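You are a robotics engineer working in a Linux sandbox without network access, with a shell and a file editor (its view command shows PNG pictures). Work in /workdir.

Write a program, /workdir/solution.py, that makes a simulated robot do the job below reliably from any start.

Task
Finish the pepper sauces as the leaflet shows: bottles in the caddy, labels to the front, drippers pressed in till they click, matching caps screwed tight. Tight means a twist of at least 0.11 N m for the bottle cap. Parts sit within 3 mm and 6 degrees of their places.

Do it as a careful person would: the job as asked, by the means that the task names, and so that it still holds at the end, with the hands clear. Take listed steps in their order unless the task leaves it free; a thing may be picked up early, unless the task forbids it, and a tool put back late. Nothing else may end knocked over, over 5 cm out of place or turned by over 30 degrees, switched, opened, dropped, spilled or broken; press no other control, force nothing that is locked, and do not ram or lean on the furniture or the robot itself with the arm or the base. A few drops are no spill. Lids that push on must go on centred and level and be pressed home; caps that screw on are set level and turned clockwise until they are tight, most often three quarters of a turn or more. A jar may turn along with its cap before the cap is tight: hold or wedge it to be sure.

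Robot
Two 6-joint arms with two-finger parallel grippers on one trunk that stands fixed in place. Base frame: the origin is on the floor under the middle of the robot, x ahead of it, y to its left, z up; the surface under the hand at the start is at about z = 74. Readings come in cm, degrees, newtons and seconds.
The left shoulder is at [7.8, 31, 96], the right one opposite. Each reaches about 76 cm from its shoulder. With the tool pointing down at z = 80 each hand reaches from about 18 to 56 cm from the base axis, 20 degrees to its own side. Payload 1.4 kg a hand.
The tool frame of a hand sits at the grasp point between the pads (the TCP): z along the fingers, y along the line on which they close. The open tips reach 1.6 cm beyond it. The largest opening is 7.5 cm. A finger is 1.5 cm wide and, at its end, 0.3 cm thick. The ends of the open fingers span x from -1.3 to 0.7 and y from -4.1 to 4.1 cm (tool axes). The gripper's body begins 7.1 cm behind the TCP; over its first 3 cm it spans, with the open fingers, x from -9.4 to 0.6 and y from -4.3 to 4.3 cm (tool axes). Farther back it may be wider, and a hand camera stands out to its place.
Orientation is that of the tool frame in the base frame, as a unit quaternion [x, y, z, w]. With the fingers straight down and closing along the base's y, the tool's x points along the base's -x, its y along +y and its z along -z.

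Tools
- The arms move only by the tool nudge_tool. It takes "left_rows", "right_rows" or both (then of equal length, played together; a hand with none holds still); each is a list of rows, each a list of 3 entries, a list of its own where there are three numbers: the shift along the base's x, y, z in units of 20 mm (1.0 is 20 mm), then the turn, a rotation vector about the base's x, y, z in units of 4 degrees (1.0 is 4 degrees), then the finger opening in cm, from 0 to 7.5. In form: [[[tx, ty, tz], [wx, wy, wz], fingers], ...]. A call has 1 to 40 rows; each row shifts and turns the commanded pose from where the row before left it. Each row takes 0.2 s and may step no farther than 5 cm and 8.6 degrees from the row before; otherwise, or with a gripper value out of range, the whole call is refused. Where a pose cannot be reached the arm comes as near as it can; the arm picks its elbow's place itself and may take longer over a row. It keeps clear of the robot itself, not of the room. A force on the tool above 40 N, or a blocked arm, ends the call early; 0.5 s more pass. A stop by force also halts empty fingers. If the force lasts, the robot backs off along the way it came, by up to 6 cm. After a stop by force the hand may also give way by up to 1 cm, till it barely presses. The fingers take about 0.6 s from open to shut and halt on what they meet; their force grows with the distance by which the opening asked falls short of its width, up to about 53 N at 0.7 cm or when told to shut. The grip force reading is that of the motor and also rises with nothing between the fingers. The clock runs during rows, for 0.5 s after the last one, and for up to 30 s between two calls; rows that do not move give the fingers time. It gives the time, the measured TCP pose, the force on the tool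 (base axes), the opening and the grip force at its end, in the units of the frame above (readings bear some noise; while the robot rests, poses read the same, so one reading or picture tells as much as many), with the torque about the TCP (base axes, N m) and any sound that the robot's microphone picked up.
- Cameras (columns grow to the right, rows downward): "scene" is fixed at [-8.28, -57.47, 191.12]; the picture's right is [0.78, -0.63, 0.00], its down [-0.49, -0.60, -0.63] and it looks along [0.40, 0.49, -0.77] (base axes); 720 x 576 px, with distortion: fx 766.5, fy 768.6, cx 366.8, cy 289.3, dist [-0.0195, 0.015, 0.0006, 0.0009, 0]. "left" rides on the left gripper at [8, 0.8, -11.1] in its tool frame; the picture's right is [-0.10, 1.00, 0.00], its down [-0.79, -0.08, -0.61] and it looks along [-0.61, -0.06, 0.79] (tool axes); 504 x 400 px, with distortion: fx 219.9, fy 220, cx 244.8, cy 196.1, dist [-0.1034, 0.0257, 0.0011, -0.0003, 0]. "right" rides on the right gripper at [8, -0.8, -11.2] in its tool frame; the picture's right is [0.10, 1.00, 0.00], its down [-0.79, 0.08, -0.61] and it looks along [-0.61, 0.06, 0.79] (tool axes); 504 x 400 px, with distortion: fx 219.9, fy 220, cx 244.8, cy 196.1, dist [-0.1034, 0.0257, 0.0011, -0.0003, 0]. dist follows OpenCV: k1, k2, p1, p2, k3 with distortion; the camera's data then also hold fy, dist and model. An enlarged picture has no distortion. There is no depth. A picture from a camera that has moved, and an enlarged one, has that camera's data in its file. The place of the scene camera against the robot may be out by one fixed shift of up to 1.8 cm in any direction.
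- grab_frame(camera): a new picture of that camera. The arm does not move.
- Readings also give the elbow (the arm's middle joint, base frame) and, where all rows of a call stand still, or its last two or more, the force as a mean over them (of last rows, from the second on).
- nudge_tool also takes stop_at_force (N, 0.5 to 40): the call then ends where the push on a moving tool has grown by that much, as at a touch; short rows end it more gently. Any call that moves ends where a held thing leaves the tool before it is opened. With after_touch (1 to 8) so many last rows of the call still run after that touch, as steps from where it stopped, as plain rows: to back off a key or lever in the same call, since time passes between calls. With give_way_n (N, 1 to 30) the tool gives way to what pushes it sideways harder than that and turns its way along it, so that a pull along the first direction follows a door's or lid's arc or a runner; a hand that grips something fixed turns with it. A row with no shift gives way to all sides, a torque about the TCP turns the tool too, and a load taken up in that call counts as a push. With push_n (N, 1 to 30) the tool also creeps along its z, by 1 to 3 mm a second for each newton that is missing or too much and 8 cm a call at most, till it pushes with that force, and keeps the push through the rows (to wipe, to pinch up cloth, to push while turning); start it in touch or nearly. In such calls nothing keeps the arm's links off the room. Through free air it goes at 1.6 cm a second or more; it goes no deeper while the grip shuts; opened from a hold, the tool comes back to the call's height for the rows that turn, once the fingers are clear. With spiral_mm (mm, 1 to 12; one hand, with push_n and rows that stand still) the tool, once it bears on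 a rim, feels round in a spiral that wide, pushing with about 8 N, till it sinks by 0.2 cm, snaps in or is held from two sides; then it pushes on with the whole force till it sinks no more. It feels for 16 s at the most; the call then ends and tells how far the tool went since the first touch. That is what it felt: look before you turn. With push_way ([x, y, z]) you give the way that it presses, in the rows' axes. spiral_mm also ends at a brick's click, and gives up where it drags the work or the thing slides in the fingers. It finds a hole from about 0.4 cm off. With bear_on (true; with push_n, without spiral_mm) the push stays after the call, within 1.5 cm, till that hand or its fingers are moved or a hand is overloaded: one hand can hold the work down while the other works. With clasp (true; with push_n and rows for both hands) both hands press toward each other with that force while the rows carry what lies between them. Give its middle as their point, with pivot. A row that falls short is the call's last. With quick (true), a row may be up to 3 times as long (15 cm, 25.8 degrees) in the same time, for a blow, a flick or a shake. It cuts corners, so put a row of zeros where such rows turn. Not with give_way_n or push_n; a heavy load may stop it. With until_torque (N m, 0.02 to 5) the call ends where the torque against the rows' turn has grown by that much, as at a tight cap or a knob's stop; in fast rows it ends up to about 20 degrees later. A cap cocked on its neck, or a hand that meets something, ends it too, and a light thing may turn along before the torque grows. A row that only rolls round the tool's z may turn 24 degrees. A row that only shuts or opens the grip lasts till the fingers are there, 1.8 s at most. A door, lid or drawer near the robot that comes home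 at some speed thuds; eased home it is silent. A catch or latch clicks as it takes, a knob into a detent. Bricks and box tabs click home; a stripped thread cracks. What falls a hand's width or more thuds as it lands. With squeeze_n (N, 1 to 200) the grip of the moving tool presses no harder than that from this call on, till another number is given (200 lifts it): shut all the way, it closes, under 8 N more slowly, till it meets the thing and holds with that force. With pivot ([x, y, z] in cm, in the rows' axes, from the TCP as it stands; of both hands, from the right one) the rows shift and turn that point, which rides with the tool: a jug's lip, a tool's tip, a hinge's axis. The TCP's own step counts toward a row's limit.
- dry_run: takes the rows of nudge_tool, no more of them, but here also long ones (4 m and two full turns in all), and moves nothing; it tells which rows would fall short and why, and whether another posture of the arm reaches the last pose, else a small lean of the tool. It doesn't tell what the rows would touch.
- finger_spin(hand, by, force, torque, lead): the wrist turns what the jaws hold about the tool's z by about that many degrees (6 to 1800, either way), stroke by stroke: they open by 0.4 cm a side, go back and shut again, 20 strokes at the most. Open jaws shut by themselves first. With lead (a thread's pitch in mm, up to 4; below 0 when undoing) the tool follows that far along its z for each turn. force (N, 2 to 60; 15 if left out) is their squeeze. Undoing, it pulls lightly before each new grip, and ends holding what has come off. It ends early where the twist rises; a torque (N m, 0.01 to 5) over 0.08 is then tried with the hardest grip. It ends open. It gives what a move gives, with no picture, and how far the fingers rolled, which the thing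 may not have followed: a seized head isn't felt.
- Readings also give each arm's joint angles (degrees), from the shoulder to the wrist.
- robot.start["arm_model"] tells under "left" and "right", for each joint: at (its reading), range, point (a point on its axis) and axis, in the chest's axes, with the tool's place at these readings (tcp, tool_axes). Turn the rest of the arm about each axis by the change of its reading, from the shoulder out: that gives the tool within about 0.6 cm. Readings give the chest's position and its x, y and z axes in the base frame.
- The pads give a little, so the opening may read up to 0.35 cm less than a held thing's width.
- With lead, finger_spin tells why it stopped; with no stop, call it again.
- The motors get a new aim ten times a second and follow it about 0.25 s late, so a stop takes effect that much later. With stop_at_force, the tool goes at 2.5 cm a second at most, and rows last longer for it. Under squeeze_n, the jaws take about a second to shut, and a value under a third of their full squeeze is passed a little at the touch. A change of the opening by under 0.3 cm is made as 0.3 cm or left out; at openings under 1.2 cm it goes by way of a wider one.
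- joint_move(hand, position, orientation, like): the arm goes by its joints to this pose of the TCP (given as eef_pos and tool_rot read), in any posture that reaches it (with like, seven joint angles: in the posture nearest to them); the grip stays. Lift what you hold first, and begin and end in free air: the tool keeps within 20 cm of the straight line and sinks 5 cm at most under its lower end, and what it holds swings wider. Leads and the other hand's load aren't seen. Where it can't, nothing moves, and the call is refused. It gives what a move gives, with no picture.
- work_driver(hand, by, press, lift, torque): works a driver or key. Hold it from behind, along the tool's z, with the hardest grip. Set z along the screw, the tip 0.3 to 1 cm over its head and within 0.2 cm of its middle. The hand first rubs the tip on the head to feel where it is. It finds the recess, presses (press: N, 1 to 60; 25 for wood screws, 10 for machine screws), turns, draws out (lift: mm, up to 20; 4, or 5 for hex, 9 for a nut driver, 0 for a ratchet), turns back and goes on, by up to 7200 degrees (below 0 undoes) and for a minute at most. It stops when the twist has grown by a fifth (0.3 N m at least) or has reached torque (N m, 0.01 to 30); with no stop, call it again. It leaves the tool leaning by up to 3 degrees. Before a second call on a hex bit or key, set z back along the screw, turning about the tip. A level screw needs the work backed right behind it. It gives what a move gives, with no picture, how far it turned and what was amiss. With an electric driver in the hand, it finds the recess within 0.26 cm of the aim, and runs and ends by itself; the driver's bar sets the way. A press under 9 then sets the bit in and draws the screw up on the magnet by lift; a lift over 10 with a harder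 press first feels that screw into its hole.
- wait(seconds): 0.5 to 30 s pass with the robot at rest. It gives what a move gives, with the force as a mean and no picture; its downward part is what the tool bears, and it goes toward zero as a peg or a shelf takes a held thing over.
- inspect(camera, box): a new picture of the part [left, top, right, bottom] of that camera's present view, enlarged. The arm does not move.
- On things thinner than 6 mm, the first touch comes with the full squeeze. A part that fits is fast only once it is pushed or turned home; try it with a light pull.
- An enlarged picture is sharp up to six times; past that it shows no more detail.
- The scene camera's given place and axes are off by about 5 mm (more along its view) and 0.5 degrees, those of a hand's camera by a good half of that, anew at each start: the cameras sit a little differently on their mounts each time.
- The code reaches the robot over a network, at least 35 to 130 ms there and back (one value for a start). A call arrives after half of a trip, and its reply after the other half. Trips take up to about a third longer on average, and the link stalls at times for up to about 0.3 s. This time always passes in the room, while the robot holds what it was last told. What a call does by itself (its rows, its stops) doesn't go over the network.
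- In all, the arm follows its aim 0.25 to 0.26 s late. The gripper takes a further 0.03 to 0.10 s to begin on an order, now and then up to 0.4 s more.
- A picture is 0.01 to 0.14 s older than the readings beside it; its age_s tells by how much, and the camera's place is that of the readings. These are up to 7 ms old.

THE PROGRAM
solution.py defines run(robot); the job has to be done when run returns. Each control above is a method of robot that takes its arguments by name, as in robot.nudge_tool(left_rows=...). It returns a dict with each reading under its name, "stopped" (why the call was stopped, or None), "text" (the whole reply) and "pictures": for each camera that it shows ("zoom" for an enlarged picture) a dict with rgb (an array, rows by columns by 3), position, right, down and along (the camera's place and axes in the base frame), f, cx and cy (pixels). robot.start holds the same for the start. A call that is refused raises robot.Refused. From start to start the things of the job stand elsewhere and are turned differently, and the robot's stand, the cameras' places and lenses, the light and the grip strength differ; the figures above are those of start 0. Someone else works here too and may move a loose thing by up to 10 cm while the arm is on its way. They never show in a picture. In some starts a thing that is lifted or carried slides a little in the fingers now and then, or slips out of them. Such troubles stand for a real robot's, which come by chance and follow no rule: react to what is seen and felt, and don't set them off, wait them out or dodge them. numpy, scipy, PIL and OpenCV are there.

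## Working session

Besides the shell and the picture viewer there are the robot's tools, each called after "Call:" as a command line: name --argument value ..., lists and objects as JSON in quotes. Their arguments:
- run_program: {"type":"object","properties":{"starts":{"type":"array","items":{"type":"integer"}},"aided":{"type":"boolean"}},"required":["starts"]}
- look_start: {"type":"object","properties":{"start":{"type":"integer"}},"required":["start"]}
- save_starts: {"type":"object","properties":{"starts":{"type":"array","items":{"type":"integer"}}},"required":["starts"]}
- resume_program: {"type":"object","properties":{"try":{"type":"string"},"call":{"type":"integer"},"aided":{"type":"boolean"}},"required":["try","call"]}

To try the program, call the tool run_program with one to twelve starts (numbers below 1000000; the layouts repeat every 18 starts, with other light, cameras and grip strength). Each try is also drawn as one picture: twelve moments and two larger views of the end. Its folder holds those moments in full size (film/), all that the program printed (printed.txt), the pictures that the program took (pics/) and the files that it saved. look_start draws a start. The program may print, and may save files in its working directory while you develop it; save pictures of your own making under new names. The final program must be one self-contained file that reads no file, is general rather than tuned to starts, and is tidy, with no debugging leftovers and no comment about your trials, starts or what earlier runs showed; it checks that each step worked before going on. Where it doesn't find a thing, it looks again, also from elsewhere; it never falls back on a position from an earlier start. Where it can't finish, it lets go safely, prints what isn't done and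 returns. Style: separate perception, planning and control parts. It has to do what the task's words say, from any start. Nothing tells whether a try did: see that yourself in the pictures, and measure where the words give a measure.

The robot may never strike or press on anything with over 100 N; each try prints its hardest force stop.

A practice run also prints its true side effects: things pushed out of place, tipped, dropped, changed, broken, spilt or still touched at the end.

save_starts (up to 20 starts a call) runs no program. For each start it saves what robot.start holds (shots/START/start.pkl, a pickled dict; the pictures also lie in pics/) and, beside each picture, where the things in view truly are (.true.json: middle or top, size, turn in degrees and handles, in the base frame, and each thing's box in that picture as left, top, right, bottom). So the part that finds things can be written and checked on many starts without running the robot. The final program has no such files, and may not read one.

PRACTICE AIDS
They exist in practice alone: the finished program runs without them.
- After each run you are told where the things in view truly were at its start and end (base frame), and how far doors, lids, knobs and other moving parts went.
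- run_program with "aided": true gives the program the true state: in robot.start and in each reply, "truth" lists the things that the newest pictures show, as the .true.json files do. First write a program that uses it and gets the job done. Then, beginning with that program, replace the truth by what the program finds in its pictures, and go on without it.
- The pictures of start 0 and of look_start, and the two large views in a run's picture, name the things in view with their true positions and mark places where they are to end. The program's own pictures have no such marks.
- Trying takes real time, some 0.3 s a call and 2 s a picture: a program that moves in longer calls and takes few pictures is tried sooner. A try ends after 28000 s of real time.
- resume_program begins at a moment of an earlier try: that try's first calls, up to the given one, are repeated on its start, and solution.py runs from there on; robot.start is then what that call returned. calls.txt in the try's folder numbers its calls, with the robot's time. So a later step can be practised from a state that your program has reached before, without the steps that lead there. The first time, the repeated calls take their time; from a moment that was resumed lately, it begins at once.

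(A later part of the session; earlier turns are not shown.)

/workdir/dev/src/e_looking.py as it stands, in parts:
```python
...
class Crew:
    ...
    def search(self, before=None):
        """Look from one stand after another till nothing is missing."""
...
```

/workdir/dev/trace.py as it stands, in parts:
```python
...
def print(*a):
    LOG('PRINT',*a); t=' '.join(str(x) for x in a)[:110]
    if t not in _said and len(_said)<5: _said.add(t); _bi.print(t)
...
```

Call:
run_program --starts '[127]' --aided true

```text
start 127: the program ran to its end; ended at 77 s after 51 calls; force stops 0; side effects: none; picture: runs/035_start127/film.png
truly, at the start (base frame, cm): sauce caddy middle [54.8, -4.7, 76.0], turned -77.0 degrees; pepper sauce bottle middle [58.6, 14.8, 79.9], turned -61.0 degrees; pepper sauce bottle middle [48.7, 25.9, 79.9], turned 36.0 degrees; pepper sauce bottle middle [50.2, 11.6, 79.9], turned 0.0 degrees; dripper middle [36.8, -25.4, 76.0], turned -98.0 degrees; bottle cap middle [63.5, -27.9, 75.7], turned -71.0 degrees; dripper middle [36.1, -30.4, 76.0], turned -98.0 degrees; bottle cap middle [67.4, -19.6, 75.7], turned -108.0 degrees; dripper middle [35.4, -35.3, 76.0], turned -98.0 degrees; bottle cap middle [55.0, -30.6, 75.7], turned 28.0 degrees; dripper rest middle [36.1, -30.4, 74.8], turned -98.0 degrees
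truly, at the end (base frame, cm): sauce caddy middle [54.8, -4.7, 76.0], turned -77.0 degrees; pepper sauce bottle middle [58.6, 14.8, 79.9], turned -61.0 degrees; pepper sauce bottle middle [48.7, 25.9, 79.9], turned 36.0 degrees; pepper sauce bottle middle [50.2, 11.6, 79.9], turned 0.0 degrees; dripper middle [36.8, -25.4, 76.0], turned -98.0 degrees; bottle cap middle [63.5, -27.9, 75.7], turned -71.0 degrees; dripper middle [36.1, -30.4, 76.0], turned -98.0 degrees; bottle cap middle [67.4, -19.6, 75.7], turned -108.0 degrees; dripper middle [35.4, -35.3, 76.0], turned -98.0 degrees; bottle cap middle [55.0, -30.6, 75.7], turned 28.0 degrees; dripper rest middle [36.1, -30.4, 74.8], turned -98.0 degrees; leaflet middle [81.6, -27.0, 87.3], turned 90.0 degrees
['stopped', 'text', '3.37 times; it has an f, cx and cy of its own', 'truth', 'pictures'] 3.37 times; it has an f, cx and cy of its own
```

```bash
cd /workdir; cat runs/035_start127/log.txt | grep -v travel
```

```text
left 0 6 [  7.95   0.9  -11.13] [ 0.05 -0.05  0.03] base [-0.02  0.04  0.01]
  creep [ 0.02 -0.01  0.01]
left 0 6 [  7.94   0.9  -11.13] [0.06 0.03 0.04] base [-0.01  0.04  0.02]
left -40 10 [  8.03   0.9  -11.12] [ 0.03  0.01 -0.03] base [-0.04  0.09 -0.01]
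  creep [-0.01  0.01 -0.02]
left -40 10 [  8.01   0.88 -11.13] [-0.07  0.08 -0.01] base [-0.05  0.06  0.01]
left -80 10 [  8.12   0.86 -11.12] [-0.02  0.03 -0.  ] base [-0.03  0.18 -0.03]
  creep [ 0.   -0.02  0.01]
left -80 10 [  8.12   0.87 -11.11] [-0.03  0.01  0.03] base [-0.02  0.18 -0.04]
left -80 35 [  8.08   0.86 -11.16] [-0.01  0.06  0.01] base [-0.02  0.15 -0.05]
  creep [ 0.01 -0.03  0.01]
left -80 35 [  8.1    0.86 -11.16] [-0.02  0.03  0.03] base [-0.02  0.16 -0.06]
left 60 10 [  7.91   0.74 -11.1 ] [-0.04 -0.   -0.07] base [ 0.11 -0.04 -0.01]
  creep [-0.01  0.01  0.  ]
left 60 10 [  7.92   0.79 -11.08] [ 0.1  -0.04  0.  ] base [ 0.07 -0.02 -0.03]
left 0 40 [  7.99   0.87 -11.08] [-0.   -0.05  0.07] base [-0.02  0.01 -0.06]
  creep [-0.01  0.01 -0.01]
left 0 40 [  7.99   0.87 -11.08] [-0.01 -0.04  0.06] base [-0.02  0.01 -0.06]
right 0 6 [  8.02  -0.84 -11.19] [ 0.03  0.02 -0.01] base [ 0.02 -0.01  0.  ]
  creep [0.02 0.02 0.01]
right 0 6 [  8.03  -0.85 -11.19] [ 0.02 -0.01 -0.01] base [ 0.01 -0.02  0.  ]
right -40 10 [  8.04  -0.79 -11.21] [ 0.06 -0.06 -0.  ] base [-0.03  0.03  0.02]
  creep [-0.01  0.   -0.02]
right -40 10 [  8.04  -0.79 -11.22] [ 0.05 -0.02 -0.02] base [-0.03  0.03  0.03]
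right -80 10 [  8.08  -0.76 -11.23] [ 0.08 -0.04 -0.05] base [-0.08 -0.04  0.03]
  creep [0.01 0.02 0.01]
right -80 10 [  8.08  -0.76 -11.23] [ 0.09 -0.06 -0.08] base [-0.08 -0.04  0.03]
right -80 35 [  8.04  -0.76 -11.21] [ 0.02 -0.05 -0.07] base [-0.08  0.    0.02]
  creep [0.   0.02 0.  ]
right -80 35 [  8.04  -0.76 -11.21] [ 0.01 -0.07 -0.08] base [-0.08  0.    0.02]
right 60 10 [  7.96  -0.85 -11.2 ] [-0.02  0.07 -0.02] base [ 0.02 -0.07  0.02]
  creep [-0.01 -0.01 -0.01]
right 60 10 [  7.97  -0.83 -11.2 ] [ 0.    0.08 -0.  ] base [ 0.03 -0.06  0.02]
right 0 40 [  8.02  -0.83 -11.22] [ 0.08 -0.02  0.03] base [-0.01  0.    0.04]
  creep [0. 0. 0.]
right 0 40 [  8.    -0.86 -11.23] [-0.02  0.07  0.04] base [-0.   -0.03  0.06]
```

```bash
cd /workdir; awk -F'[][ ]' '$2>=205 && $2<=216' runs/033_start122/log.txt | cut -c1-200 | head -20; echo; awk -F'[][ ]' '$2>=862 && $2<=975' runs/033_start128/log.txt | cut -c1-175 | grep -v read_faces | head -60
```

```text
[207 423]   v84 close dripper  True sh 0.85 n 200 moved [ 0.03 -0.03 -0.01] turn [ 0.2 -0.2 -0. ] tilt 1.8 local [-5.24 -0.19  1.55]
[208 425]     grip (0, 30) -> 1.82 at [ 47.2 -22.5  77.5] h-69 t32
[210 430]   v85 close dripper held True sh 0.88 n 196 moved [0.06 0.02 0.02] turn [ 0.   0.4 -0.1] tilt 1.1 local [0.65 0.05 1.99]
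[210 430] insert right green bottle 
[211 433]     reply stopped in row 9 (right hand): the held thing left the tool; the comma ['heard: thud'] force [ 1.7 -0.3  0. ] width 0.12
[211 433] PRINT Starting over: the right arm was stopped: stopped in row 9 (right hand): the held thing left the tool; the commanded pose is now the measured one
[211 433] RECOVER the right arm was stopped: stopped in row 9 (right hand): the held thing left the tool; the commanded pose is now the measured one ['attempt:2000', 'set_dripper:1904', 'insert:1850',
[214 437]     grip (4,) -> 4.00 at [ 47.6 -22.   92.1] h-68 t33
[215 440]     travel r [ 27. -30. 102.] h0 t6 miss [-0.15  0.05  0.15]
[216 441]     travel l [ 27.  30. 102.] h0 t6 miss [-0.01  0.01  0.28]

[864 1751]   v227 close yellow cap  True sh 0.99 n 301 moved [-0.11  0.15 -0.01] turn [-0.1 -0.2 -0.6] tilt 0.2 local [ 57.74 -13.62  73.96]
[869 1757]     grip (0, 25) -> 2.88 at [ 57.6 -13.6  76.4] h15 t40
[871 1760]   v228 close yellow cap held True sh 0.99 n 202 moved [0.01 0.05 0.04] turn [-0.1 -0.2 -0.2] tilt 0.6 local [1.49 0.02 1.84]
[871 1760] insert right yellow bottle 
[872 1769]     travel r [43.3  0.4 92.8] h35 t39 miss [ 0.11 -0.18 -0.12]
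[873 1770]   v229 examine r caddy r3.0 sc 1.00 sh 0.92 n 143 at [43.61  0.49 73.98] moved [ 0.28  0.09 -0.11] yaw 110.3 tilt 0.5 err [-1.1 -3.1 -0.  -0.6 -0.6  0.8]
[875 1774]   v230 close yellow cap held True sh 0.97 n 117 moved [ 0.03  0.02 -0.01] turn [0.  0.1 0. ] tilt 0.1 local [1.47 0.02 1.87]
[875 1774]   v231 close yellow bottle  True sh 0.87 n 214 moved [-0.06 -0.04 -0.  ] turn [0.1 0.7 0.3] tilt 0.7 local [-0.02  0.07  1.  ]
[875 1774]     HOVER yellow cap h1.90 False calls 2 at entry [-0.05 -0.17] z 2.01 tilt 0.1
[878 1778]   v232 close yellow cap held True sh 0.98 n 122 moved [-0. -0.  0.] turn [ 0.  -0.   0.1] tilt 0.3 local [1.47 0.02 1.87]
[878 1778]   v233 close yellow bottle  True sh 0.84 n 209 moved [ 0.05 -0.09  0.01] turn [-0.2  0.1  0.4] tilt 0.9 local [-0.12  0.06  1.01]
[878 1778]     HOVER yellow cap h1.15 True calls 3 at entry [0.08 0.05] z 1.35 tilt 0.3
[887 1791]   v234 close yellow cap held True sh 0.99 n 136 moved [-0.03 -0.02  0.  ] turn [ 0.   0.1 -0.1] tilt 1.8 local [1.49 0.03 1.85]
[887 1792]   v235 close yellow bottle  True sh 0.80 n 182 moved [-0.15  0.07 -0.  ] turn [-0.1  0.4  0.8] tilt 1.3 local [-0.    0.17  1.01]
[887 1792]     HOVER yellow cap h0.50 False calls 9 at entry [-0.07 -0.14] z 0.63 tilt 1.8
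[890 1796]   v236 close yellow cap held True sh 1.00 n 138 moved [ 0. -0.  0.] turn [ 0.  -0.1 -0.1] tilt 1.0 local [1.49 0.03 1.84]
[890 1796]   v237 close yellow bottle  True sh 0.82 n 187 moved [-0.04 -0.   -0.01] turn [-0.1  0.1  0.5] tilt 1.4 local [0.01 0.21 1.  ]
[890 1796]     HOVER yellow cap h0.50 True calls 3 at entry [ 0.1  -0.05] z 0.50 tilt 1.0
[898 1817]     SINK yellow cap want 2.08 got 1.58 calls 8 F [-2.7 -2.9  8. ]
[900 1820]   v238 close yellow cap held True sh 0.77 n 40 moved [ 0.01 -0.04  0.6 ] turn [-6.2  8.5  0.2] tilt 11.1 local [ 1.13 -0.    1.36]
[900 1820]   v239 close yellow bottle  True sh 0.73 n 183 moved [0.15 0.11 0.  ] turn [-0.1  0.2 -0.5] tilt 1.6 local [0.06 0.03 1.  ]
[900 1820]     ENTERED yellow cap False [0.72 0.47 1.2 ] tilt 11.1
[912 1850]   v240 close yellow cap held True sh 0.86 n 85 moved [-0.71 -0.44 -0.25] turn [-9.6 12.3  0.2] tilt 17.2 local [1.86 0.09 0.91]
[912 1850]   v241 close yellow bottle  True sh 0.79 n 177 moved [-0.21 -0.24 -0.02] turn [-0.1 -1.2 -0.8] tilt 0.6 local [-0.08  0.31  0.98]
[912 1850]     HOVER yellow cap h0.50 False calls 11 at entry [-0.15 -0.06] z 0.12 tilt 17.2
[915 1858]   v242 close yellow cap held True sh 0.74 n 58 moved [0.33 0.24 0.12] turn [-0.6  0.4  0. ] tilt 1.6 local [1.58 0.08 1.22]
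[915 1858]   v243 close yellow bottle  False sh 0.48 n 130 moved [-0.78 -0.87  0.03] turn [-0.3 -0.4  0.2] tilt 0.9 local [-0.08  0.31  0.98]
[915 1858]     ENTERED yellow cap False [0.48 0.28 2.04] tilt 1.6
[915 1859] PRINT Starting over: the caddy is not where it was
[915 1859] RECOVER the caddy is not where it was ['attempt:2000', 'set_cap:1918', 'insert:1856', '<genexpr>:1856', '_hover:2127', 'hover:1837', 'see_seat:1824']
[918 1866] find_again caddy
[920 1873]     travel r [ 27. -30. 102.] h0 t6 miss [-0.15  0.08 -0.17]
[921 1875]     travel l [ 27.  30. 102.] h0 t6 miss [-0.05  0.25  0.17]
[923 1877]   v244 examine l caddy r8.0 sc 0.94 sh 0.98 n 172 at [42.47  1.55 73.79] moved [ 1.95 -3.21 -0.21] yaw 108.5 tilt 0.6 err [-1.2  7.2 -0.3  0.3  1.  -0.5]
[924 1879]   v245 examine l caddy r0.6 sc 0.99 sh 0.89 n 298 at [42.72  1.27 73.43] moved [ 0.24 -0.27 -0.36] yaw 108.2 tilt 1.5 err [-1.2  7.2 -0.3  0.3  1.  -0.5]
[924 1879] set_cap yellow
[924 1879] insert right yellow bottle 
[925 1887]     travel r [42.7  0.9 92. ] h34 t66 miss [0.32 0.16 0.34]
[926 1888]   v246 examine r caddy r3.0 sc 0.00 sh 1.00 n 16 at [43.18 -0.22 74.34] moved [ 0.18 -1.51  0.64] yaw 109.4 tilt 0.2 err [-1.1 -3.  -0.  -0.6 -0.6  0.8]
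[927 1888]   v247 examine r caddy r11.0 sc 0.00 sh 0.88 n 15 at [45.81 -2.   73.9 ] moved [ 2.81 -3.29  0.21] yaw 110.0 tilt 0.6 err [-1.1 -3.  -0.  -0.6 -0.6  0.8]
[927 1888]     ENTERED yellow cap False [-0.24 -0.18  3.81] tilt 0.8
[927 1889] PRINT Starting over: the caddy is not where it was
[927 1889] RECOVER the caddy is not where it was ['attempt:2000', 'set_cap:1918', 'insert:1851', 'look:1589']
[929 1892] find_again caddy
[931 1899]     travel r [ 27. -30. 102.] h0 t6 miss [-0.29 -0.02 -0.26]
[932 1901]     travel l [ 27.  30. 102.] h0 t6 miss [-0.1   0.08 -0.2 ]
[934 1902]   v248 examine l caddy r8.0 sc 0.94 sh 0.97 n 176 at [42.89  1.74 74.08] moved [ 1.84 -3.05  0.08] yaw 108.7 tilt 0.2 err [-1.2  6.6 -0.2  0.2  1.  -0.4]
[935 1905]   v249 examine l caddy r0.6 sc 0.99 sh 0.88 n 295 at [43.09  1.53 73.79] moved [ 0.2  -0.21 -0.28] yaw 108.5 tilt 0.9 err [-1.2  6.6 -0.2  0.2  1.  -0.4]
[935 1905] set_cap yellow
[935 1905] insert right yellow bottle 
[936 1913]     travel r [42.9  1.3 92.1] h34 t66 miss [ 0.08 -0.03  0.19]
[937 1914]   v250 examine r caddy r3.0 sc 0.50 sh 1.00 n 10 at [43.97  1.08 73.64] moved [ 0.74 -0.52 -0.22] yaw 109.5 tilt 0.2 err [-1.1 -3.  -0.  -0.6 -0.6  0.8]
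[938 1915]   v251 examine r caddy r0.6 sc 0.50 sh 0.00 n 0 at [43.97  1.08 73.64] moved [0. 0. 0.] yaw 109.5 tilt 0.2 err [-1.1 -3.  -0.  -0.6 -0.6  0.8]
[939 1915]   v252 examine r caddy r11.0 sc 0.10 sh 0.71 n 17 at [45.05 -1.16 73.81] moved [ 1.82 -2.76 -0.06] yaw 88.9 tilt 0.7 err [-1.1 -3.  -0.  -0.6 -0.6  0.8]
[939 1915]     ENTERED yellow cap False [0.02 0.06 3.95] tilt 0.2
[939 1916] PRINT Starting over: the caddy is not where it was
[939 1916] RECOVER the caddy is not where it was ['attempt:2000', 'set_cap:1918', 'insert:1851', 'look:1589']
[941 1919] find_again caddy
[943 1927]     travel r [ 27. -30. 102.] h0 t6 miss [-0.08 -0.06 -0.16]
[944 1928]     travel l [ 27.  30. 102.] h0 t6 miss [-0.06 -0.   -0.16]
```

```bash
cd /workdir; awk -F'[][ ]' '$2>=195 && $2<=380' runs/033_start120/log.txt | cut -c1-175 | grep -v "read_faces" | head -90
```

```text
[196 386]   v76 close yellow bottle held True sh 0.92 n 166 moved [-0.05  0.01 -0.04] turn [-0.1 -0.2  0.3] tilt 1.6 local [ 1.89 -0.09  6.44]
[196 386] insert left caddy  
[198 403]     travel l [43.  -6.4 87. ] h-74 t16 miss [ 0.26 -0.89 -0.04]
[199 405]   v77 examine l caddy r3.0 sc 0.65 sh 0.94 n 120 at [42.09 -6.79 74.31] moved [-0.85 -0.47  0.29] yaw 105.3 tilt 0.5 err [-1.7  0.6  1.2  0.5  0.6  0.2]
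[202 413]   v78 close yellow bottle held True sh 0.87 n 148 moved [ 0.06 -0.45  0.19] turn [-3.1 -0.6  0.3] tilt 4.0 local [ 1.46 -0.14  6.39]
[203 415]   v79 examine l caddy r0.6 sc 0.73 sh 0.92 n 164 at [42.23 -6.68 74.34] moved [0.02 0.07 0.1 ] yaw 105.6 tilt 0.5 err [-1.7  0.6  1.3  0.5  0.7  0.2]
[203 415]     HOVER yellow bottle h1.60 False calls 4 at entry [0.63 0.12] z 1.95 tilt 4.0
[207 423]   v80 close yellow bottle held True sh 0.93 n 166 moved [-0.1   0.34 -0.09] turn [2.7 0.6 0.7] tilt 2.4 local [ 1.89 -0.15  6.38]
[208 425]   v81 examine l caddy r0.6 sc 0.80 sh 0.97 n 146 at [42.29 -6.59 74.25] moved [0.09 0.09 0.03] yaw 105.5 tilt 0.5 err [-1.7  0.6  1.3  0.5  0.7  0.1]
[208 425]     HOVER yellow bottle h1.00 False calls 5 at entry [-0.31 -0.12] z 0.97 tilt 2.4
[218 445]     settle missed [ 0.07 -0.05  0.02 -1.51 -1.81 -0.31]
[219 446]   v82 close yellow bottle held True sh 0.90 n 157 moved [ 0.01 -0.06  0.01] turn [ 0.1 -0.1  0. ] tilt 2.3 local [ 1.89 -0.14  6.38]
[220 447]   v83 examine l caddy r0.6 sc 0.79 sh 0.97 n 145 at [42.3  -6.53 74.19] moved [0.04 0.07 0.02] yaw 105.6 tilt 0.3 err [-1.7  0.6  1.2  0.5  0.6 -0. ]
[220 447]     HOVER yellow bottle h0.60 False calls 12 at entry [ 0.05 -0.12] z 0.57 tilt 2.3
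[230 468]     settle missed [ 0.11 -0.11 -0.01 -1.84 -1.75  0.34]
[231 468]   v84 close yellow bottle held True sh 0.91 n 159 moved [ 0.02 -0.09 -0.01] turn [ 0.  -0.1  0. ] tilt 2.5 local [ 1.89 -0.14  6.39]
[232 470]   v85 examine l caddy r0.6 sc 0.80 sh 0.97 n 132 at [42.5  -7.25 74.14] moved [ 0.19 -0.71  0.02] yaw 105.6 tilt 0.2 err [-1.7  0.6  1.2  0.5  0.6 -0.1]
[232 470]     HOVER yellow bottle h0.60 False calls 12 at entry [-0.76 -0.09] z 0.59 tilt 2.5
[237 482]   v86 close yellow bottle held True sh 0.83 n 147 moved [ 0.01 -0.03  0.03] turn [-0.  -0.1  0.5] tilt 0.4 local [ 1.92 -0.14  6.37]
[238 485]   v87 examine l caddy r0.6 sc 0.77 sh 1.00 n 118 at [42.64 -8.11 74.15] moved [ 0.17 -0.97  0.06] yaw 105.6 tilt 0.2 err [-1.7  0.7  1.2  0.5  0.7 -0.1]
[238 485]     HOVER yellow bottle h0.60 False calls 6 at entry [-0.89  0.16] z 0.68 tilt 0.3
[247 504]     SINK yellow bottle want 1.78 got 1.00 calls 9 F [-1.5  2.1  7.5]
[249 508]   v88 close yellow bottle held True sh 0.91 n 132 moved [ 0.   -0.08  0.01] turn [-0.  -0.1  0.1] tilt 0.5 local [ 1.89 -0.13  6.37]
[250 509]   v89 examine l caddy r0.6 sc 0.79 sh 0.99 n 90 at [42.78 -8.44 74.06] moved [ 0.17 -0.46 -0.04] yaw 105.6 tilt 0.6 err [-1.6  0.7  1.2  0.5  0.8 -0.2]
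[250 509]     ENTERED yellow bottle False [-0.27  1.42  3.  ] tilt 0.5
[262 537]     settle missed [-0.08 -0.04  0.57 -0.03 -0.42 -1.08]
[263 538]   v90 close yellow bottle held True sh 0.97 n 170 moved [ 0.05 -0.17  0.05] turn [-1.  -0.6 -0.3] tilt 1.0 local [ 1.76 -0.09  6.37]
[264 539]   v91 examine l caddy r0.6 sc 0.75 sh 0.96 n 119 at [42.9  -8.95 74.13] moved [ 0.11 -0.56  0.09] yaw 105.7 tilt 0.1 err [-1.6  0.7  1.2  0.5  0.9 -0.2]
[264 539]     HOVER yellow bottle h0.60 False calls 13 at entry [-0.23  0.22] z -0.00 tilt 0.9
[275 570]     settle missed [ 0.11 -0.09  0.21  1.49 -0.18 -0.33]
[276 571]   v92 close yellow bottle held True sh 0.91 n 163 moved [ 0.01 -0.12  0.06] turn [-0.4 -0.2 -0.1] tilt 1.9 local [ 1.72 -0.1   6.37]
[277 572]   v93 examine l caddy r0.6 sc 0.76 sh 0.97 n 111 at [43.02 -9.5  74.1 ] moved [ 0.13 -0.63  0.01] yaw 105.7 tilt 0.2 err [-1.6  0.8  1.2  0.4  1.  -0.2]
[277 572]     HOVER yellow bottle h0.60 False calls 13 at entry [-0.59 -0.03] z 0.43 tilt 1.9
[277 572] PRINT Starting over: a pose is out of the left arm's reach
[277 572] RECOVER a pose is out of the left arm's reach ['attempt:2000', 'set_bottle:1884', 'insert:1856', '<genexpr>:1856', '_hover:2127', 'hover:1836', 'reach:1407', 'line:1
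[282 584] set_bottle yellow
[282 589] put_down left 
[283 598]     travel l [26.4 -3.  83.1] h-141 t14 miss [ 0.06 -0.43 -0.43]
[284 599]   v94 close yellow bottle held True sh 0.95 n 166 moved [-0.12 -0.16 -0.01] turn [-0.2  0.  -0.6] tilt 1.3 local [ 1.66 -0.08  6.4 ]
[290 613]     grip (6.6,) -> 6.58 at [26.7 -3.  80.4] h-140 t14
[291 615] read_front yellow bottle
[291 616]     grasp 0.0 right [26.7 -2.9 80.7] h40 t15
[291 616] pick right yellow bottle 
[292 620]     travel l [ 27.  30. 102.] h0 t6 miss [-0.14  0.08 -0.5 ]
[293 624]     travel r [24.9 -4.4 89.3] h40 t15 miss [-0.03  0.01  0.2 ]
[294 625]   v95 examine r yellow bottle r3.0 sc 0.98 sh 0.85 n 159 at [27.46 -2.44 73.41] moved [ 0.77  0.44 -0.44] yaw -142.1 tilt 0.8 err [-0.7  1.1 -1.7  0.6 -0.2 -0. ]
[297 630]   v96 examine r yellow bottle r0.6 sc 1.00 sh 0.87 n 241 at [27.25 -2.75 74.  ] moved [-0.18 -0.22  0.38] yaw -143.4 tilt 0.6 err [-1.   1.  -1.5  0.4 -0.2  0.2]
[300 635]   v97 examine r yellow bottle r0.6 sc 1.00 sh 0.80 n 213 at [27.31 -2.88 74.1 ] moved [ 0.03 -0.09  0.09] yaw -144.4 tilt 0.6 err [-1.2  1.2 -1.6  0.4 -0.2  0.2]
[303 640]     grip (0, 30) -> 3.98 at [27.3 -2.9 80.9] h35 t15
[305 645]   v98 close yellow bottle held True sh 0.81 n 151 moved [0.37 0.22 0.13] turn [ 1.8 -2.3  0.1] tilt 2.1 local [1.4  0.13 6.58]
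[305 645] insert right caddy  
[306 654]     travel r [43.  -9.5 87.1] h105 t13 miss [ 0.32 -0.2  -0.09]
[307 656]   v99 examine r caddy r3.0 sc 0.97 sh 0.82 n 127 at [43.15 -9.29 73.88] moved [ 0.16  0.13 -0.18] yaw 102.4 tilt 0.2 err [-1.1  1.4 -1.6  0.4 -0.1  0.1]
[309 661]   v100 close yellow bottle held True sh 0.78 n 155 moved [ 0.12 -0.46 -0.16] turn [-2.8 -0.5 -0.3] tilt 2.7 local [1.83 0.16 6.58]
[310 664]   v101 examine r caddy r0.6 sc 0.99 sh 0.82 n 115 at [42.92 -8.55 73.94] moved [-0.2   0.75  0.03] yaw 102.7 tilt 0.9 err [-1.1  1.4 -1.6  0.4 -0.2  0.1]
[310 664]     HOVER yellow bottle h1.60 False calls 3 at entry [-1.08 -0.05] z 1.25 tilt 2.7
[313 673]   v102 close yellow bottle held True sh 0.70 n 140 moved [ 0.2  -0.36 -0.05] turn [-1.5 -0.4  0.9] tilt 2.2 local [2.18 0.12 6.47]
[314 677]   v103 examine r caddy r0.6 sc 0.99 sh 0.93 n 99 at [42.88 -8.33 74.1 ] moved [-0.03  0.31  0.15] yaw 102.6 tilt 0.2 err [-1.1  1.5 -1.6  0.4 -0.2  0.2]
[314 677]     HOVER yellow bottle h1.00 False calls 4 at entry [-0.77 -0.2 ] z 0.54 tilt 2.2
[318 684]   v104 close yellow bottle held True sh 0.81 n 158 moved [ 0.03  0.2  -0.12] turn [ 0.6  0.2 -0.9] tilt 0.5 local [1.96 0.14 6.59]
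[319 687]   v105 examine r caddy r0.6 sc 0.98 sh 0.92 n 122 at [42.92 -8.51 74.05] moved [ 0.04 -0.14 -0.02] yaw 102.7 tilt 0.5 err [-1.2  1.5 -1.6  0.4 -0.3  0.1]
[319 687]     HOVER yellow bottle h0.60 False calls 5 at entry [ 0.39 -0.12] z 0.32 tilt 0.5
[322 693]   v106 close yellow bottle held True sh 0.78 n 153 moved [ 0.08  0.06 -0.04] turn [ 0.4  0.1 -0.5] tilt 0.1 local [1.88 0.13 6.61]
[323 695]   v107 examine r caddy r0.6 sc 0.99 sh 0.91 n 128 at [42.98 -8.54 74.08] moved [ 0.08 -0.04  0.04] yaw 102.6 tilt 0.5 err [-1.2  1.5 -1.6  0.4 -0.3  0.1]
[323 695]     HOVER yellow bottle h0.60 True calls 4 at entry [ 0.1  -0.07] z 0.50 tilt 0.1
[329 708]     SINK yellow bottle want 1.60 got 0.80 calls 6 F [-4.5 -1.5  7.6]
[331 712]   v108 close yellow bottle held True sh 0.74 n 143 moved [ 0.11 -0.24 -0.04] turn [-1.4 -0.4  0.2] tilt 1.8 local [2.1  0.13 6.56]
[332 714]   v109 examine r caddy r0.6 sc 0.99 sh 0.93 n 113 at [42.85 -8.5  73.96] moved [-0.1   0.04 -0.09] yaw 102.5 tilt 0.5 err [-1.2  1.5 -1.6  0.4 -0.3  0.1]
[332 714]     ENTERED yellow bottle False [ 0.12 -0.2   2.98] tilt 1.8
[336 723]   v110 close yellow bottle held True sh 0.82 n 160 moved [ 0.03  0.16 -0.01] turn [ 1.1  0.3 -0.1] tilt 0.4 local [1.9  0.13 6.6 ]
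[337 725]   v111 examine r caddy r0.6 sc 0.98 sh 0.89 n 132 at [42.91 -8.67 73.93] moved [ 0.03 -0.16 -0.04] yaw 102.6 tilt 0.3 err [-1.2  1.5 -1.6  0.4 -0.3  0.1]
[337 725]     HOVER yellow bottle h0.60 False calls 4 at entry [ 0.32 -0.08] z 0.93 tilt 0.4
[340 732]   v112 close yellow bottle held True sh 0.79 n 155 moved [ 0.06  0.04 -0.  ] turn [ 0.3  0.1 -0.3] tilt 0.4 local [1.86 0.12 6.59]
[341 734]   v113 examine r caddy r0.6 sc 0.99 sh 0.93 n 115 at [42.95 -8.59 73.95] moved [0.05 0.07 0.  ] yaw 102.5 tilt 0.9 err [-1.2  1.5 -1.6  0.4 -0.2  0.1]
[341 734]     HOVER yellow bottle h0.60 True calls 4 at entry [-0.03 -0.03] z 0.56 tilt 0.4
[346 744]     SINK yellow bottle want 1.66 got 0.73 calls 5 F [-3.6 -2.8  6.8]
[348 748]   v114 close yellow bottle held True sh 0.80 n 143 moved [ 0.11 -0.13 -0.06] turn [-0.5 -0.2 -0.1] tilt 1.5 local [1.94 0.11 6.57]
[349 750]   v115 examine r caddy r0.6 sc 0.99 sh 0.92 n 111 at [42.86 -8.44 73.99] moved [-0.05  0.17  0.03] yaw 102.6 tilt 0.5 err [-1.2  1.5 -1.6  0.4 -0.2  0.1]
[349 750]     ENTERED yellow bottle False [ 0.11 -0.19  2.97] tilt 1.6
[352 758]   v116 close yellow bottle held True sh 0.74 n 138 moved [ 0.26 -0.74 -0.07] turn [-3.5 -0.9  0.3] tilt 4.5 local [2.61 0.08 6.41]
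[353 760]   v117 examine r caddy r0.6 sc 0.99 sh 0.97 n 98 at [42.93 -8.52 74.08] moved [ 0.08 -0.05  0.08] yaw 102.5 tilt 0.4 err [-1.2  1.6 -1.6  0.4 -0.3  0.1]
[353 760]     HOVER yellow bottle h0.60 False calls 3 at entry [-0.69 -0.11] z 0.20 tilt 4.5
[357 768]   v118 close yellow bottle held True sh 0.71 n 137 moved [0.03 0.4  0.01] turn [2.1 0.3 0.5] tilt 2.6 local [2.19 0.04 6.5 ]
[358 771]   v119 examine r caddy r0.6 sc 0.98 sh 0.82 n 124 at [42.96 -8.82 74.09] moved [ 0.06 -0.31  0.04] yaw 102.5 tilt 0.3 err [-1.2  1.6 -1.6  0.4 -0.3  0.1]
[358 771]     HOVER yellow bottle h0.60 False calls 5 at entry [ 0.68 -0.16] z 0.56 tilt 2.6
[366 786]   v120 close yellow bottle held True sh 0.75 n 145 moved [ 0.06 -0.08 -0.04] turn [-0.3  0.2  0.8] tilt 0.8 local [2.23 0.09 6.48]
[367 788]   v121 examine r caddy r0.6 sc 0.99 sh 0.86 n 122 at [42.94 -8.91 74.02] moved [-0.01 -0.11 -0.04] yaw 102.7 tilt 0.2 err [-1.2  1.6 -1.6  0.4 -0.2  0.1]
[367 788]     HOVER yellow bottle h0.60 True calls 9 at entry [-0.01 -0.01] z 0.53 tilt 0.8
[373 801]     SINK yellow bottle want 1.63 got 0.74 calls 6 F [-1.8 -0.6  7.6]
[375 805]   v122 close yellow bottle held True sh 0.80 n 140 moved [ 0.04  0.42 -0.05] turn [ 2.  0. -0.] tilt 0.9 local [1.81 0.01 6.59]
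```

```bash
cd /workdir/dev; cat mos.py; ls ../runs/033_start120/v*.jpg | xargs -n1 basename | tr '\n' ' ' | cut -c1-400; R=../runs/033_start120; python3 mos.py /tmp/m.png 3 480 $R/v0083.jpg $R/v0085.jpg $R/v0087.jpg $R/v0107.jpg $R/v0108.jpg $R/v0116.jpg; R=../runs/033_start128; python3 mos.py /tmp/m2.png 3 480 $R/v0236.jpg $R/v0237.jpg $R/v0238.jpg $R/v0239.jpg $R/v0240.jpg $R/v0242.jpg
```

```text
import sys,numpy as np
from PIL import Image
out=sys.argv[1];cols=int(sys.argv[2]);W=int(sys.argv[3]);fs=sys.argv[4:]
ims=[Image.open(f).convert('RGB') for f in fs]
Hh=int(W*0.8)
rows=(len(ims)+cols-1)//cols
m=Image.new('RGB',(W*cols,Hh*rows))
for i,im in enumerate(ims):
    s=min(W/im.width,Hh/im.height)
    m.paste(im.resize((int(im.width*s),int(im.height*s)),Image.LANCZOS),((i%cols)*W,(i//cols)*Hh))
m.save(out)
v0080.jpg v0081.jpg v0082.jpg v0083.jpg v0084.jpg v0085.jpg v0086.jpg v0087.jpg v0088.jpg v0089.jpg v0090.jpg v0091.jpg v0092.jpg v0093.jpg v0100.jpg v0101.jpg v0102.jpg v0103.jpg v0104.jpg v0105.jpg v0106.jpg v0107.jpg v0108.jpg v0109.jpg v0110.jpg v0111.jpg v0112.jpg v0113.jpg v0114.jpg v0115.jpg v0116.jpg v0117.jpg v0118.jpg v0119.jpg v0120.jpg v0121.jpg v0122.jpg v0123.jpg v0124.jpg v0125.jpg 
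```

View /tmp/m.png

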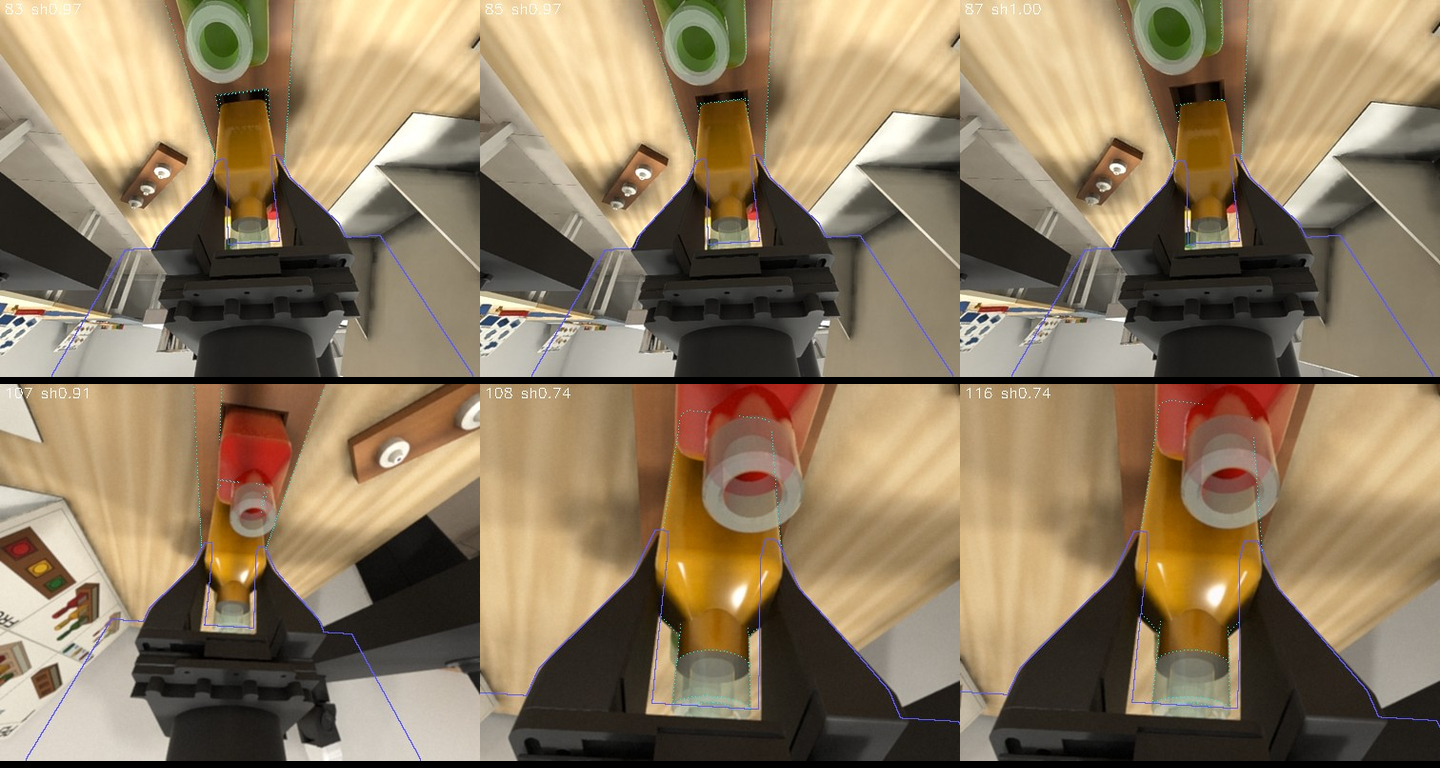

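View /tmp/m2.png

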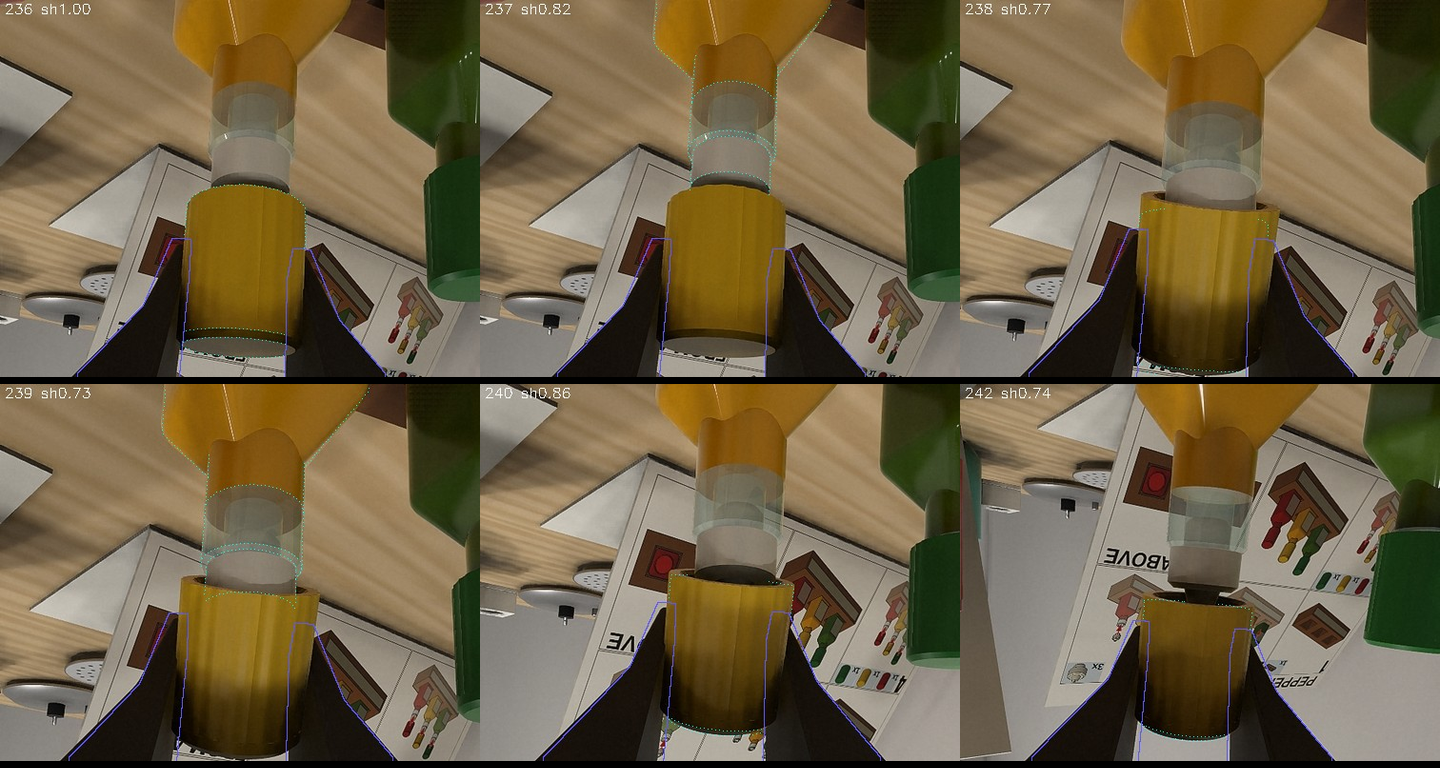

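```bash
cd /workdir; cat > dev/ent.py <<'EOF'
import sys,re,glob,numpy as np
np.set_printoptions(precision=2,suppress=True)
rows=[]
for f in sorted(glob.glob(sys.argv[1]+'/log.txt')):
    h=t=0; hov=None; n=0; last=None
    for l in open(f):
        m=re.search(r'travel (\w) .* h(-?\d+) t(\d+)',l)
        if m: s,h,t=m[1],int(m[2]),int(m[3]); n=0
        m=re.search(r'HOVER .* at entry \[(.*?)\]',l)
        if m: hov=np.array(m[1].split(),float); n+=1
        m=re.search(r'SINK .* want (\S+) got (\S+)',l)
        if m: sk=float(m[1])-float(m[2])
        m=re.search(r'ENTERED (.*) (True|False) \[(.*?)\] tilt (\S+)',l)
        if m and hov is not None:
            d=np.array(m[3].split(),float); c,sn=np.cos(np.radians(h)),np.sin(np.radians(h))
            rows.append((m[1].split()[-1],t,f.split('start')[1][:3],s,m[2],hov,np.array([c*d[0]+sn*d[1],-sn*d[0]+c*d[1],d[2]]),float(m[4]),round(sk,2),n)); hov=None
for r in sorted(rows,key=lambda r:r[:2]):
    if r[0] in sys.argv[2:]: print(*r)
EOF
python3 dev/ent.py 'runs/033*' dripper cap
```

```text
cap 9 121 r True [0.01 0.03] [ 0.02  0.01 -0.03] 0.4 -0.07 4
cap 10 120 r True [ 0.   -0.04] [ 0.11  0.03 -0.14] 1.1 -0.16 3
cap 10 120 r True [ 0.08 -0.02] [ 0.02  0.01 -0.03] 0.6 -0.13 3
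cap 10 120 r True [0.03 0.04] [ 0.02  0.04 -0.14] 0.9 -0.19 3
cap 10 123 l True [-0.04 -0.05] [-0.03 -0.07 -0.02] 1.2 -0.13 3
cap 10 124 r True [-0.08  0.  ] [ 0.09  0.01 -0.08] 0.7 -0.1 4
cap 10 125 r True [-0.08 -0.  ] [ 0.06 -0.01 -0.09] 0.5 -0.18 3
cap 10 126 r True [-0.07  0.06] [-0.02  0.02  0.06] 0.9 0.03 3
cap 10 130 r True [-0.04  0.07] [-0.08 -0.01  0.15] 1.4 0.1 3
cap 10 131 r True [-0.01 -0.01] [-0.08 -0.01  0.14] 0.9 0.09 3
cap 10 131 r True [ 0.09 -0.04] [ 0.02  0.   -0.03] 0.4 -0.08 3
cap 11 125 r True [0.02 0.04] [-0.    0.06 -0.11] 1.0 -0.22 4
cap 20 121 r True [ 0.11 -0.04] [-0.13 -0.01  0.15] 1.2 0.0 3
cap 20 123 r True [-0.07  0.01] [-0.01  0.    0.  ] 1.6 0.0 3
cap 20 128 r True [-0.01 -0.04] [ 0.1   0.1  -0.04] 0.8 -0.08 3
cap 20 130 r True [-0.08 -0.04] [-0.04  0.02  0.07] 0.2 0.05 3
cap 21 123 l True [-0.04 -0.04] [ 0.09 -0.02  0.15] 3.5 0.08 3
cap 21 126 r True [-0.05  0.08] [-0.22 -0.    0.28] 1.4 0.14 3
cap 30 128 r True [-0.01 -0.04] [-0.06 -0.01  0.04] 0.6 0.04 4
cap 30 130 r True [0.01 0.03] [-0.31 -0.01  0.3 ] 0.5 0.16 3
cap 31 124 r True [0.02 0.02] [ 0.14  0.03 -0.11] 0.6 -0.14 3
cap 31 124 r True [-0.03  0.02] [-0.04  0.01  0.04] 0.3 -0.02 3
cap 31 125 r True [-0.08  0.07] [-0.14 -0.01  0.14] 0.5 0.03 3
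cap 39 128 r False [ 0.1  -0.05] [ 0.86 -0.03  1.2 ] 11.1 0.5 4
cap 39 128 r False [-0.15 -0.06] [ 0.55 -0.05  2.04] 1.6 0.5 5
cap 40 121 r True [ 0.04 -0.  ] [ 0.49 -0.03  0.04] 2.5 -0.04 3
cap 40 126 r True [0.06 0.09] [-0.04  0.    0.02] 1.1 0.07 4
cap 40 131 r True [ 0.02 -0.02] [-0.13 -0.01  0.08] 0.6 0.03 3
dripper 0 123 l True [-0.04  0.01] [ 0.01 -0.    0.09] 2.3 0.0 3
dripper 0 124 r True [ 0.03 -0.02] [0.01 0.   0.11] 2.5 0.09 3
dripper 0 124 r True [-0.09 -0.02] [ 0.08 -0.   -0.01] 2.3 0.01 3
dripper 0 125 r True [0.01 0.05] [0.09 0.01 0.01] 2.7 0.07 3
dripper 0 126 r True [-0.04  0.03] [ 0.04 -0.02  0.08] 2.3 0.07 5
dripper 0 130 r True [ 0.02 -0.05] [ 0.01 -0.01  0.12] 2.2 0.09 3
dripper 0 131 r True [ 0.04 -0.06] [ 0.09  0.03 -0.02] 2.2 0.08 3
dripper 1 120 r True [ 0.01 -0.01] [ 0.02 -0.02  0.13] 2.4 0.09 3
dripper 1 120 r True [ 0.07 -0.02] [0.04 0.   0.09] 2.0 0.06 4
dripper 1 120 r True [0.01 0.04] [-0.04 -0.    0.25] 2.8 -0.03 3
dripper 1 121 r True [ 0.03 -0.  ] [ 0.05 -0.    0.04] 2.3 -0.04 3
dripper 1 121 r True [0.07 0.03] [ 0.05 -0.    0.14] 2.0 -0.01 3
dripper 1 123 l True [-0.01 -0.08] [ 0.03 -0.02  0.03] 1.6 0.0 3
dripper 1 123 l True [0.08 0.06] [0.07 0.01 0.02] 1.2 -0.05 3
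dripper 1 124 r True [-0.08  0.01] [0.  0.  0.1] 1.0 0.09 3
dripper 1 125 r True [-0.03  0.05] [-0.01  0.    0.13] 1.5 0.04 3
dripper 1 128 l True [-0.   -0.05] [ 0.03 -0.01  0.25] 1.6 0.01 4
dripper 1 130 r True [-0.02 -0.05] [ 0.06  0.   -0.  ] 1.6 0.03 3
dripper 1 131 r True [-0.08  0.03] [ 0.04 -0.    0.03] 0.8 0.05 3
dripper 12 126 r True [-0.05 -0.01] [ 0.05 -0.02  0.1 ] 2.8 0.04 3
dripper 12 128 r True [-0.01 -0.01] [ 0.07 -0.    0.07] 1.8 0.08 3
dripper 12 131 l False [-0.02 -0.04] [-0.15 -0.06  0.68] 2.1 0.53 3
dripper 12 131 l True [-0.08 -0.09] [ 0.06 -0.02 -0.  ] 1.9 -0.24 4
dripper 13 125 r True [-0.03 -0.01] [ 0.06 -0.01  0.09] 1.2 0.0 3
dripper 13 130 r True [0.   0.04] [0.07 0.02 0.05] 1.6 0.07 4
dripper 18 128 r True [-0.04 -0.02] [ 0.06 -0.    0.14] 1.6 0.1 3
dripper 19 121 r True [-0.09 -0.07] [-0.05 -0.05  0.23] 1.1 0.09 4
dripper 19 126 r True [0.06 0.02] [ 0.05 -0.03  0.14] 1.5 0.1 3
```

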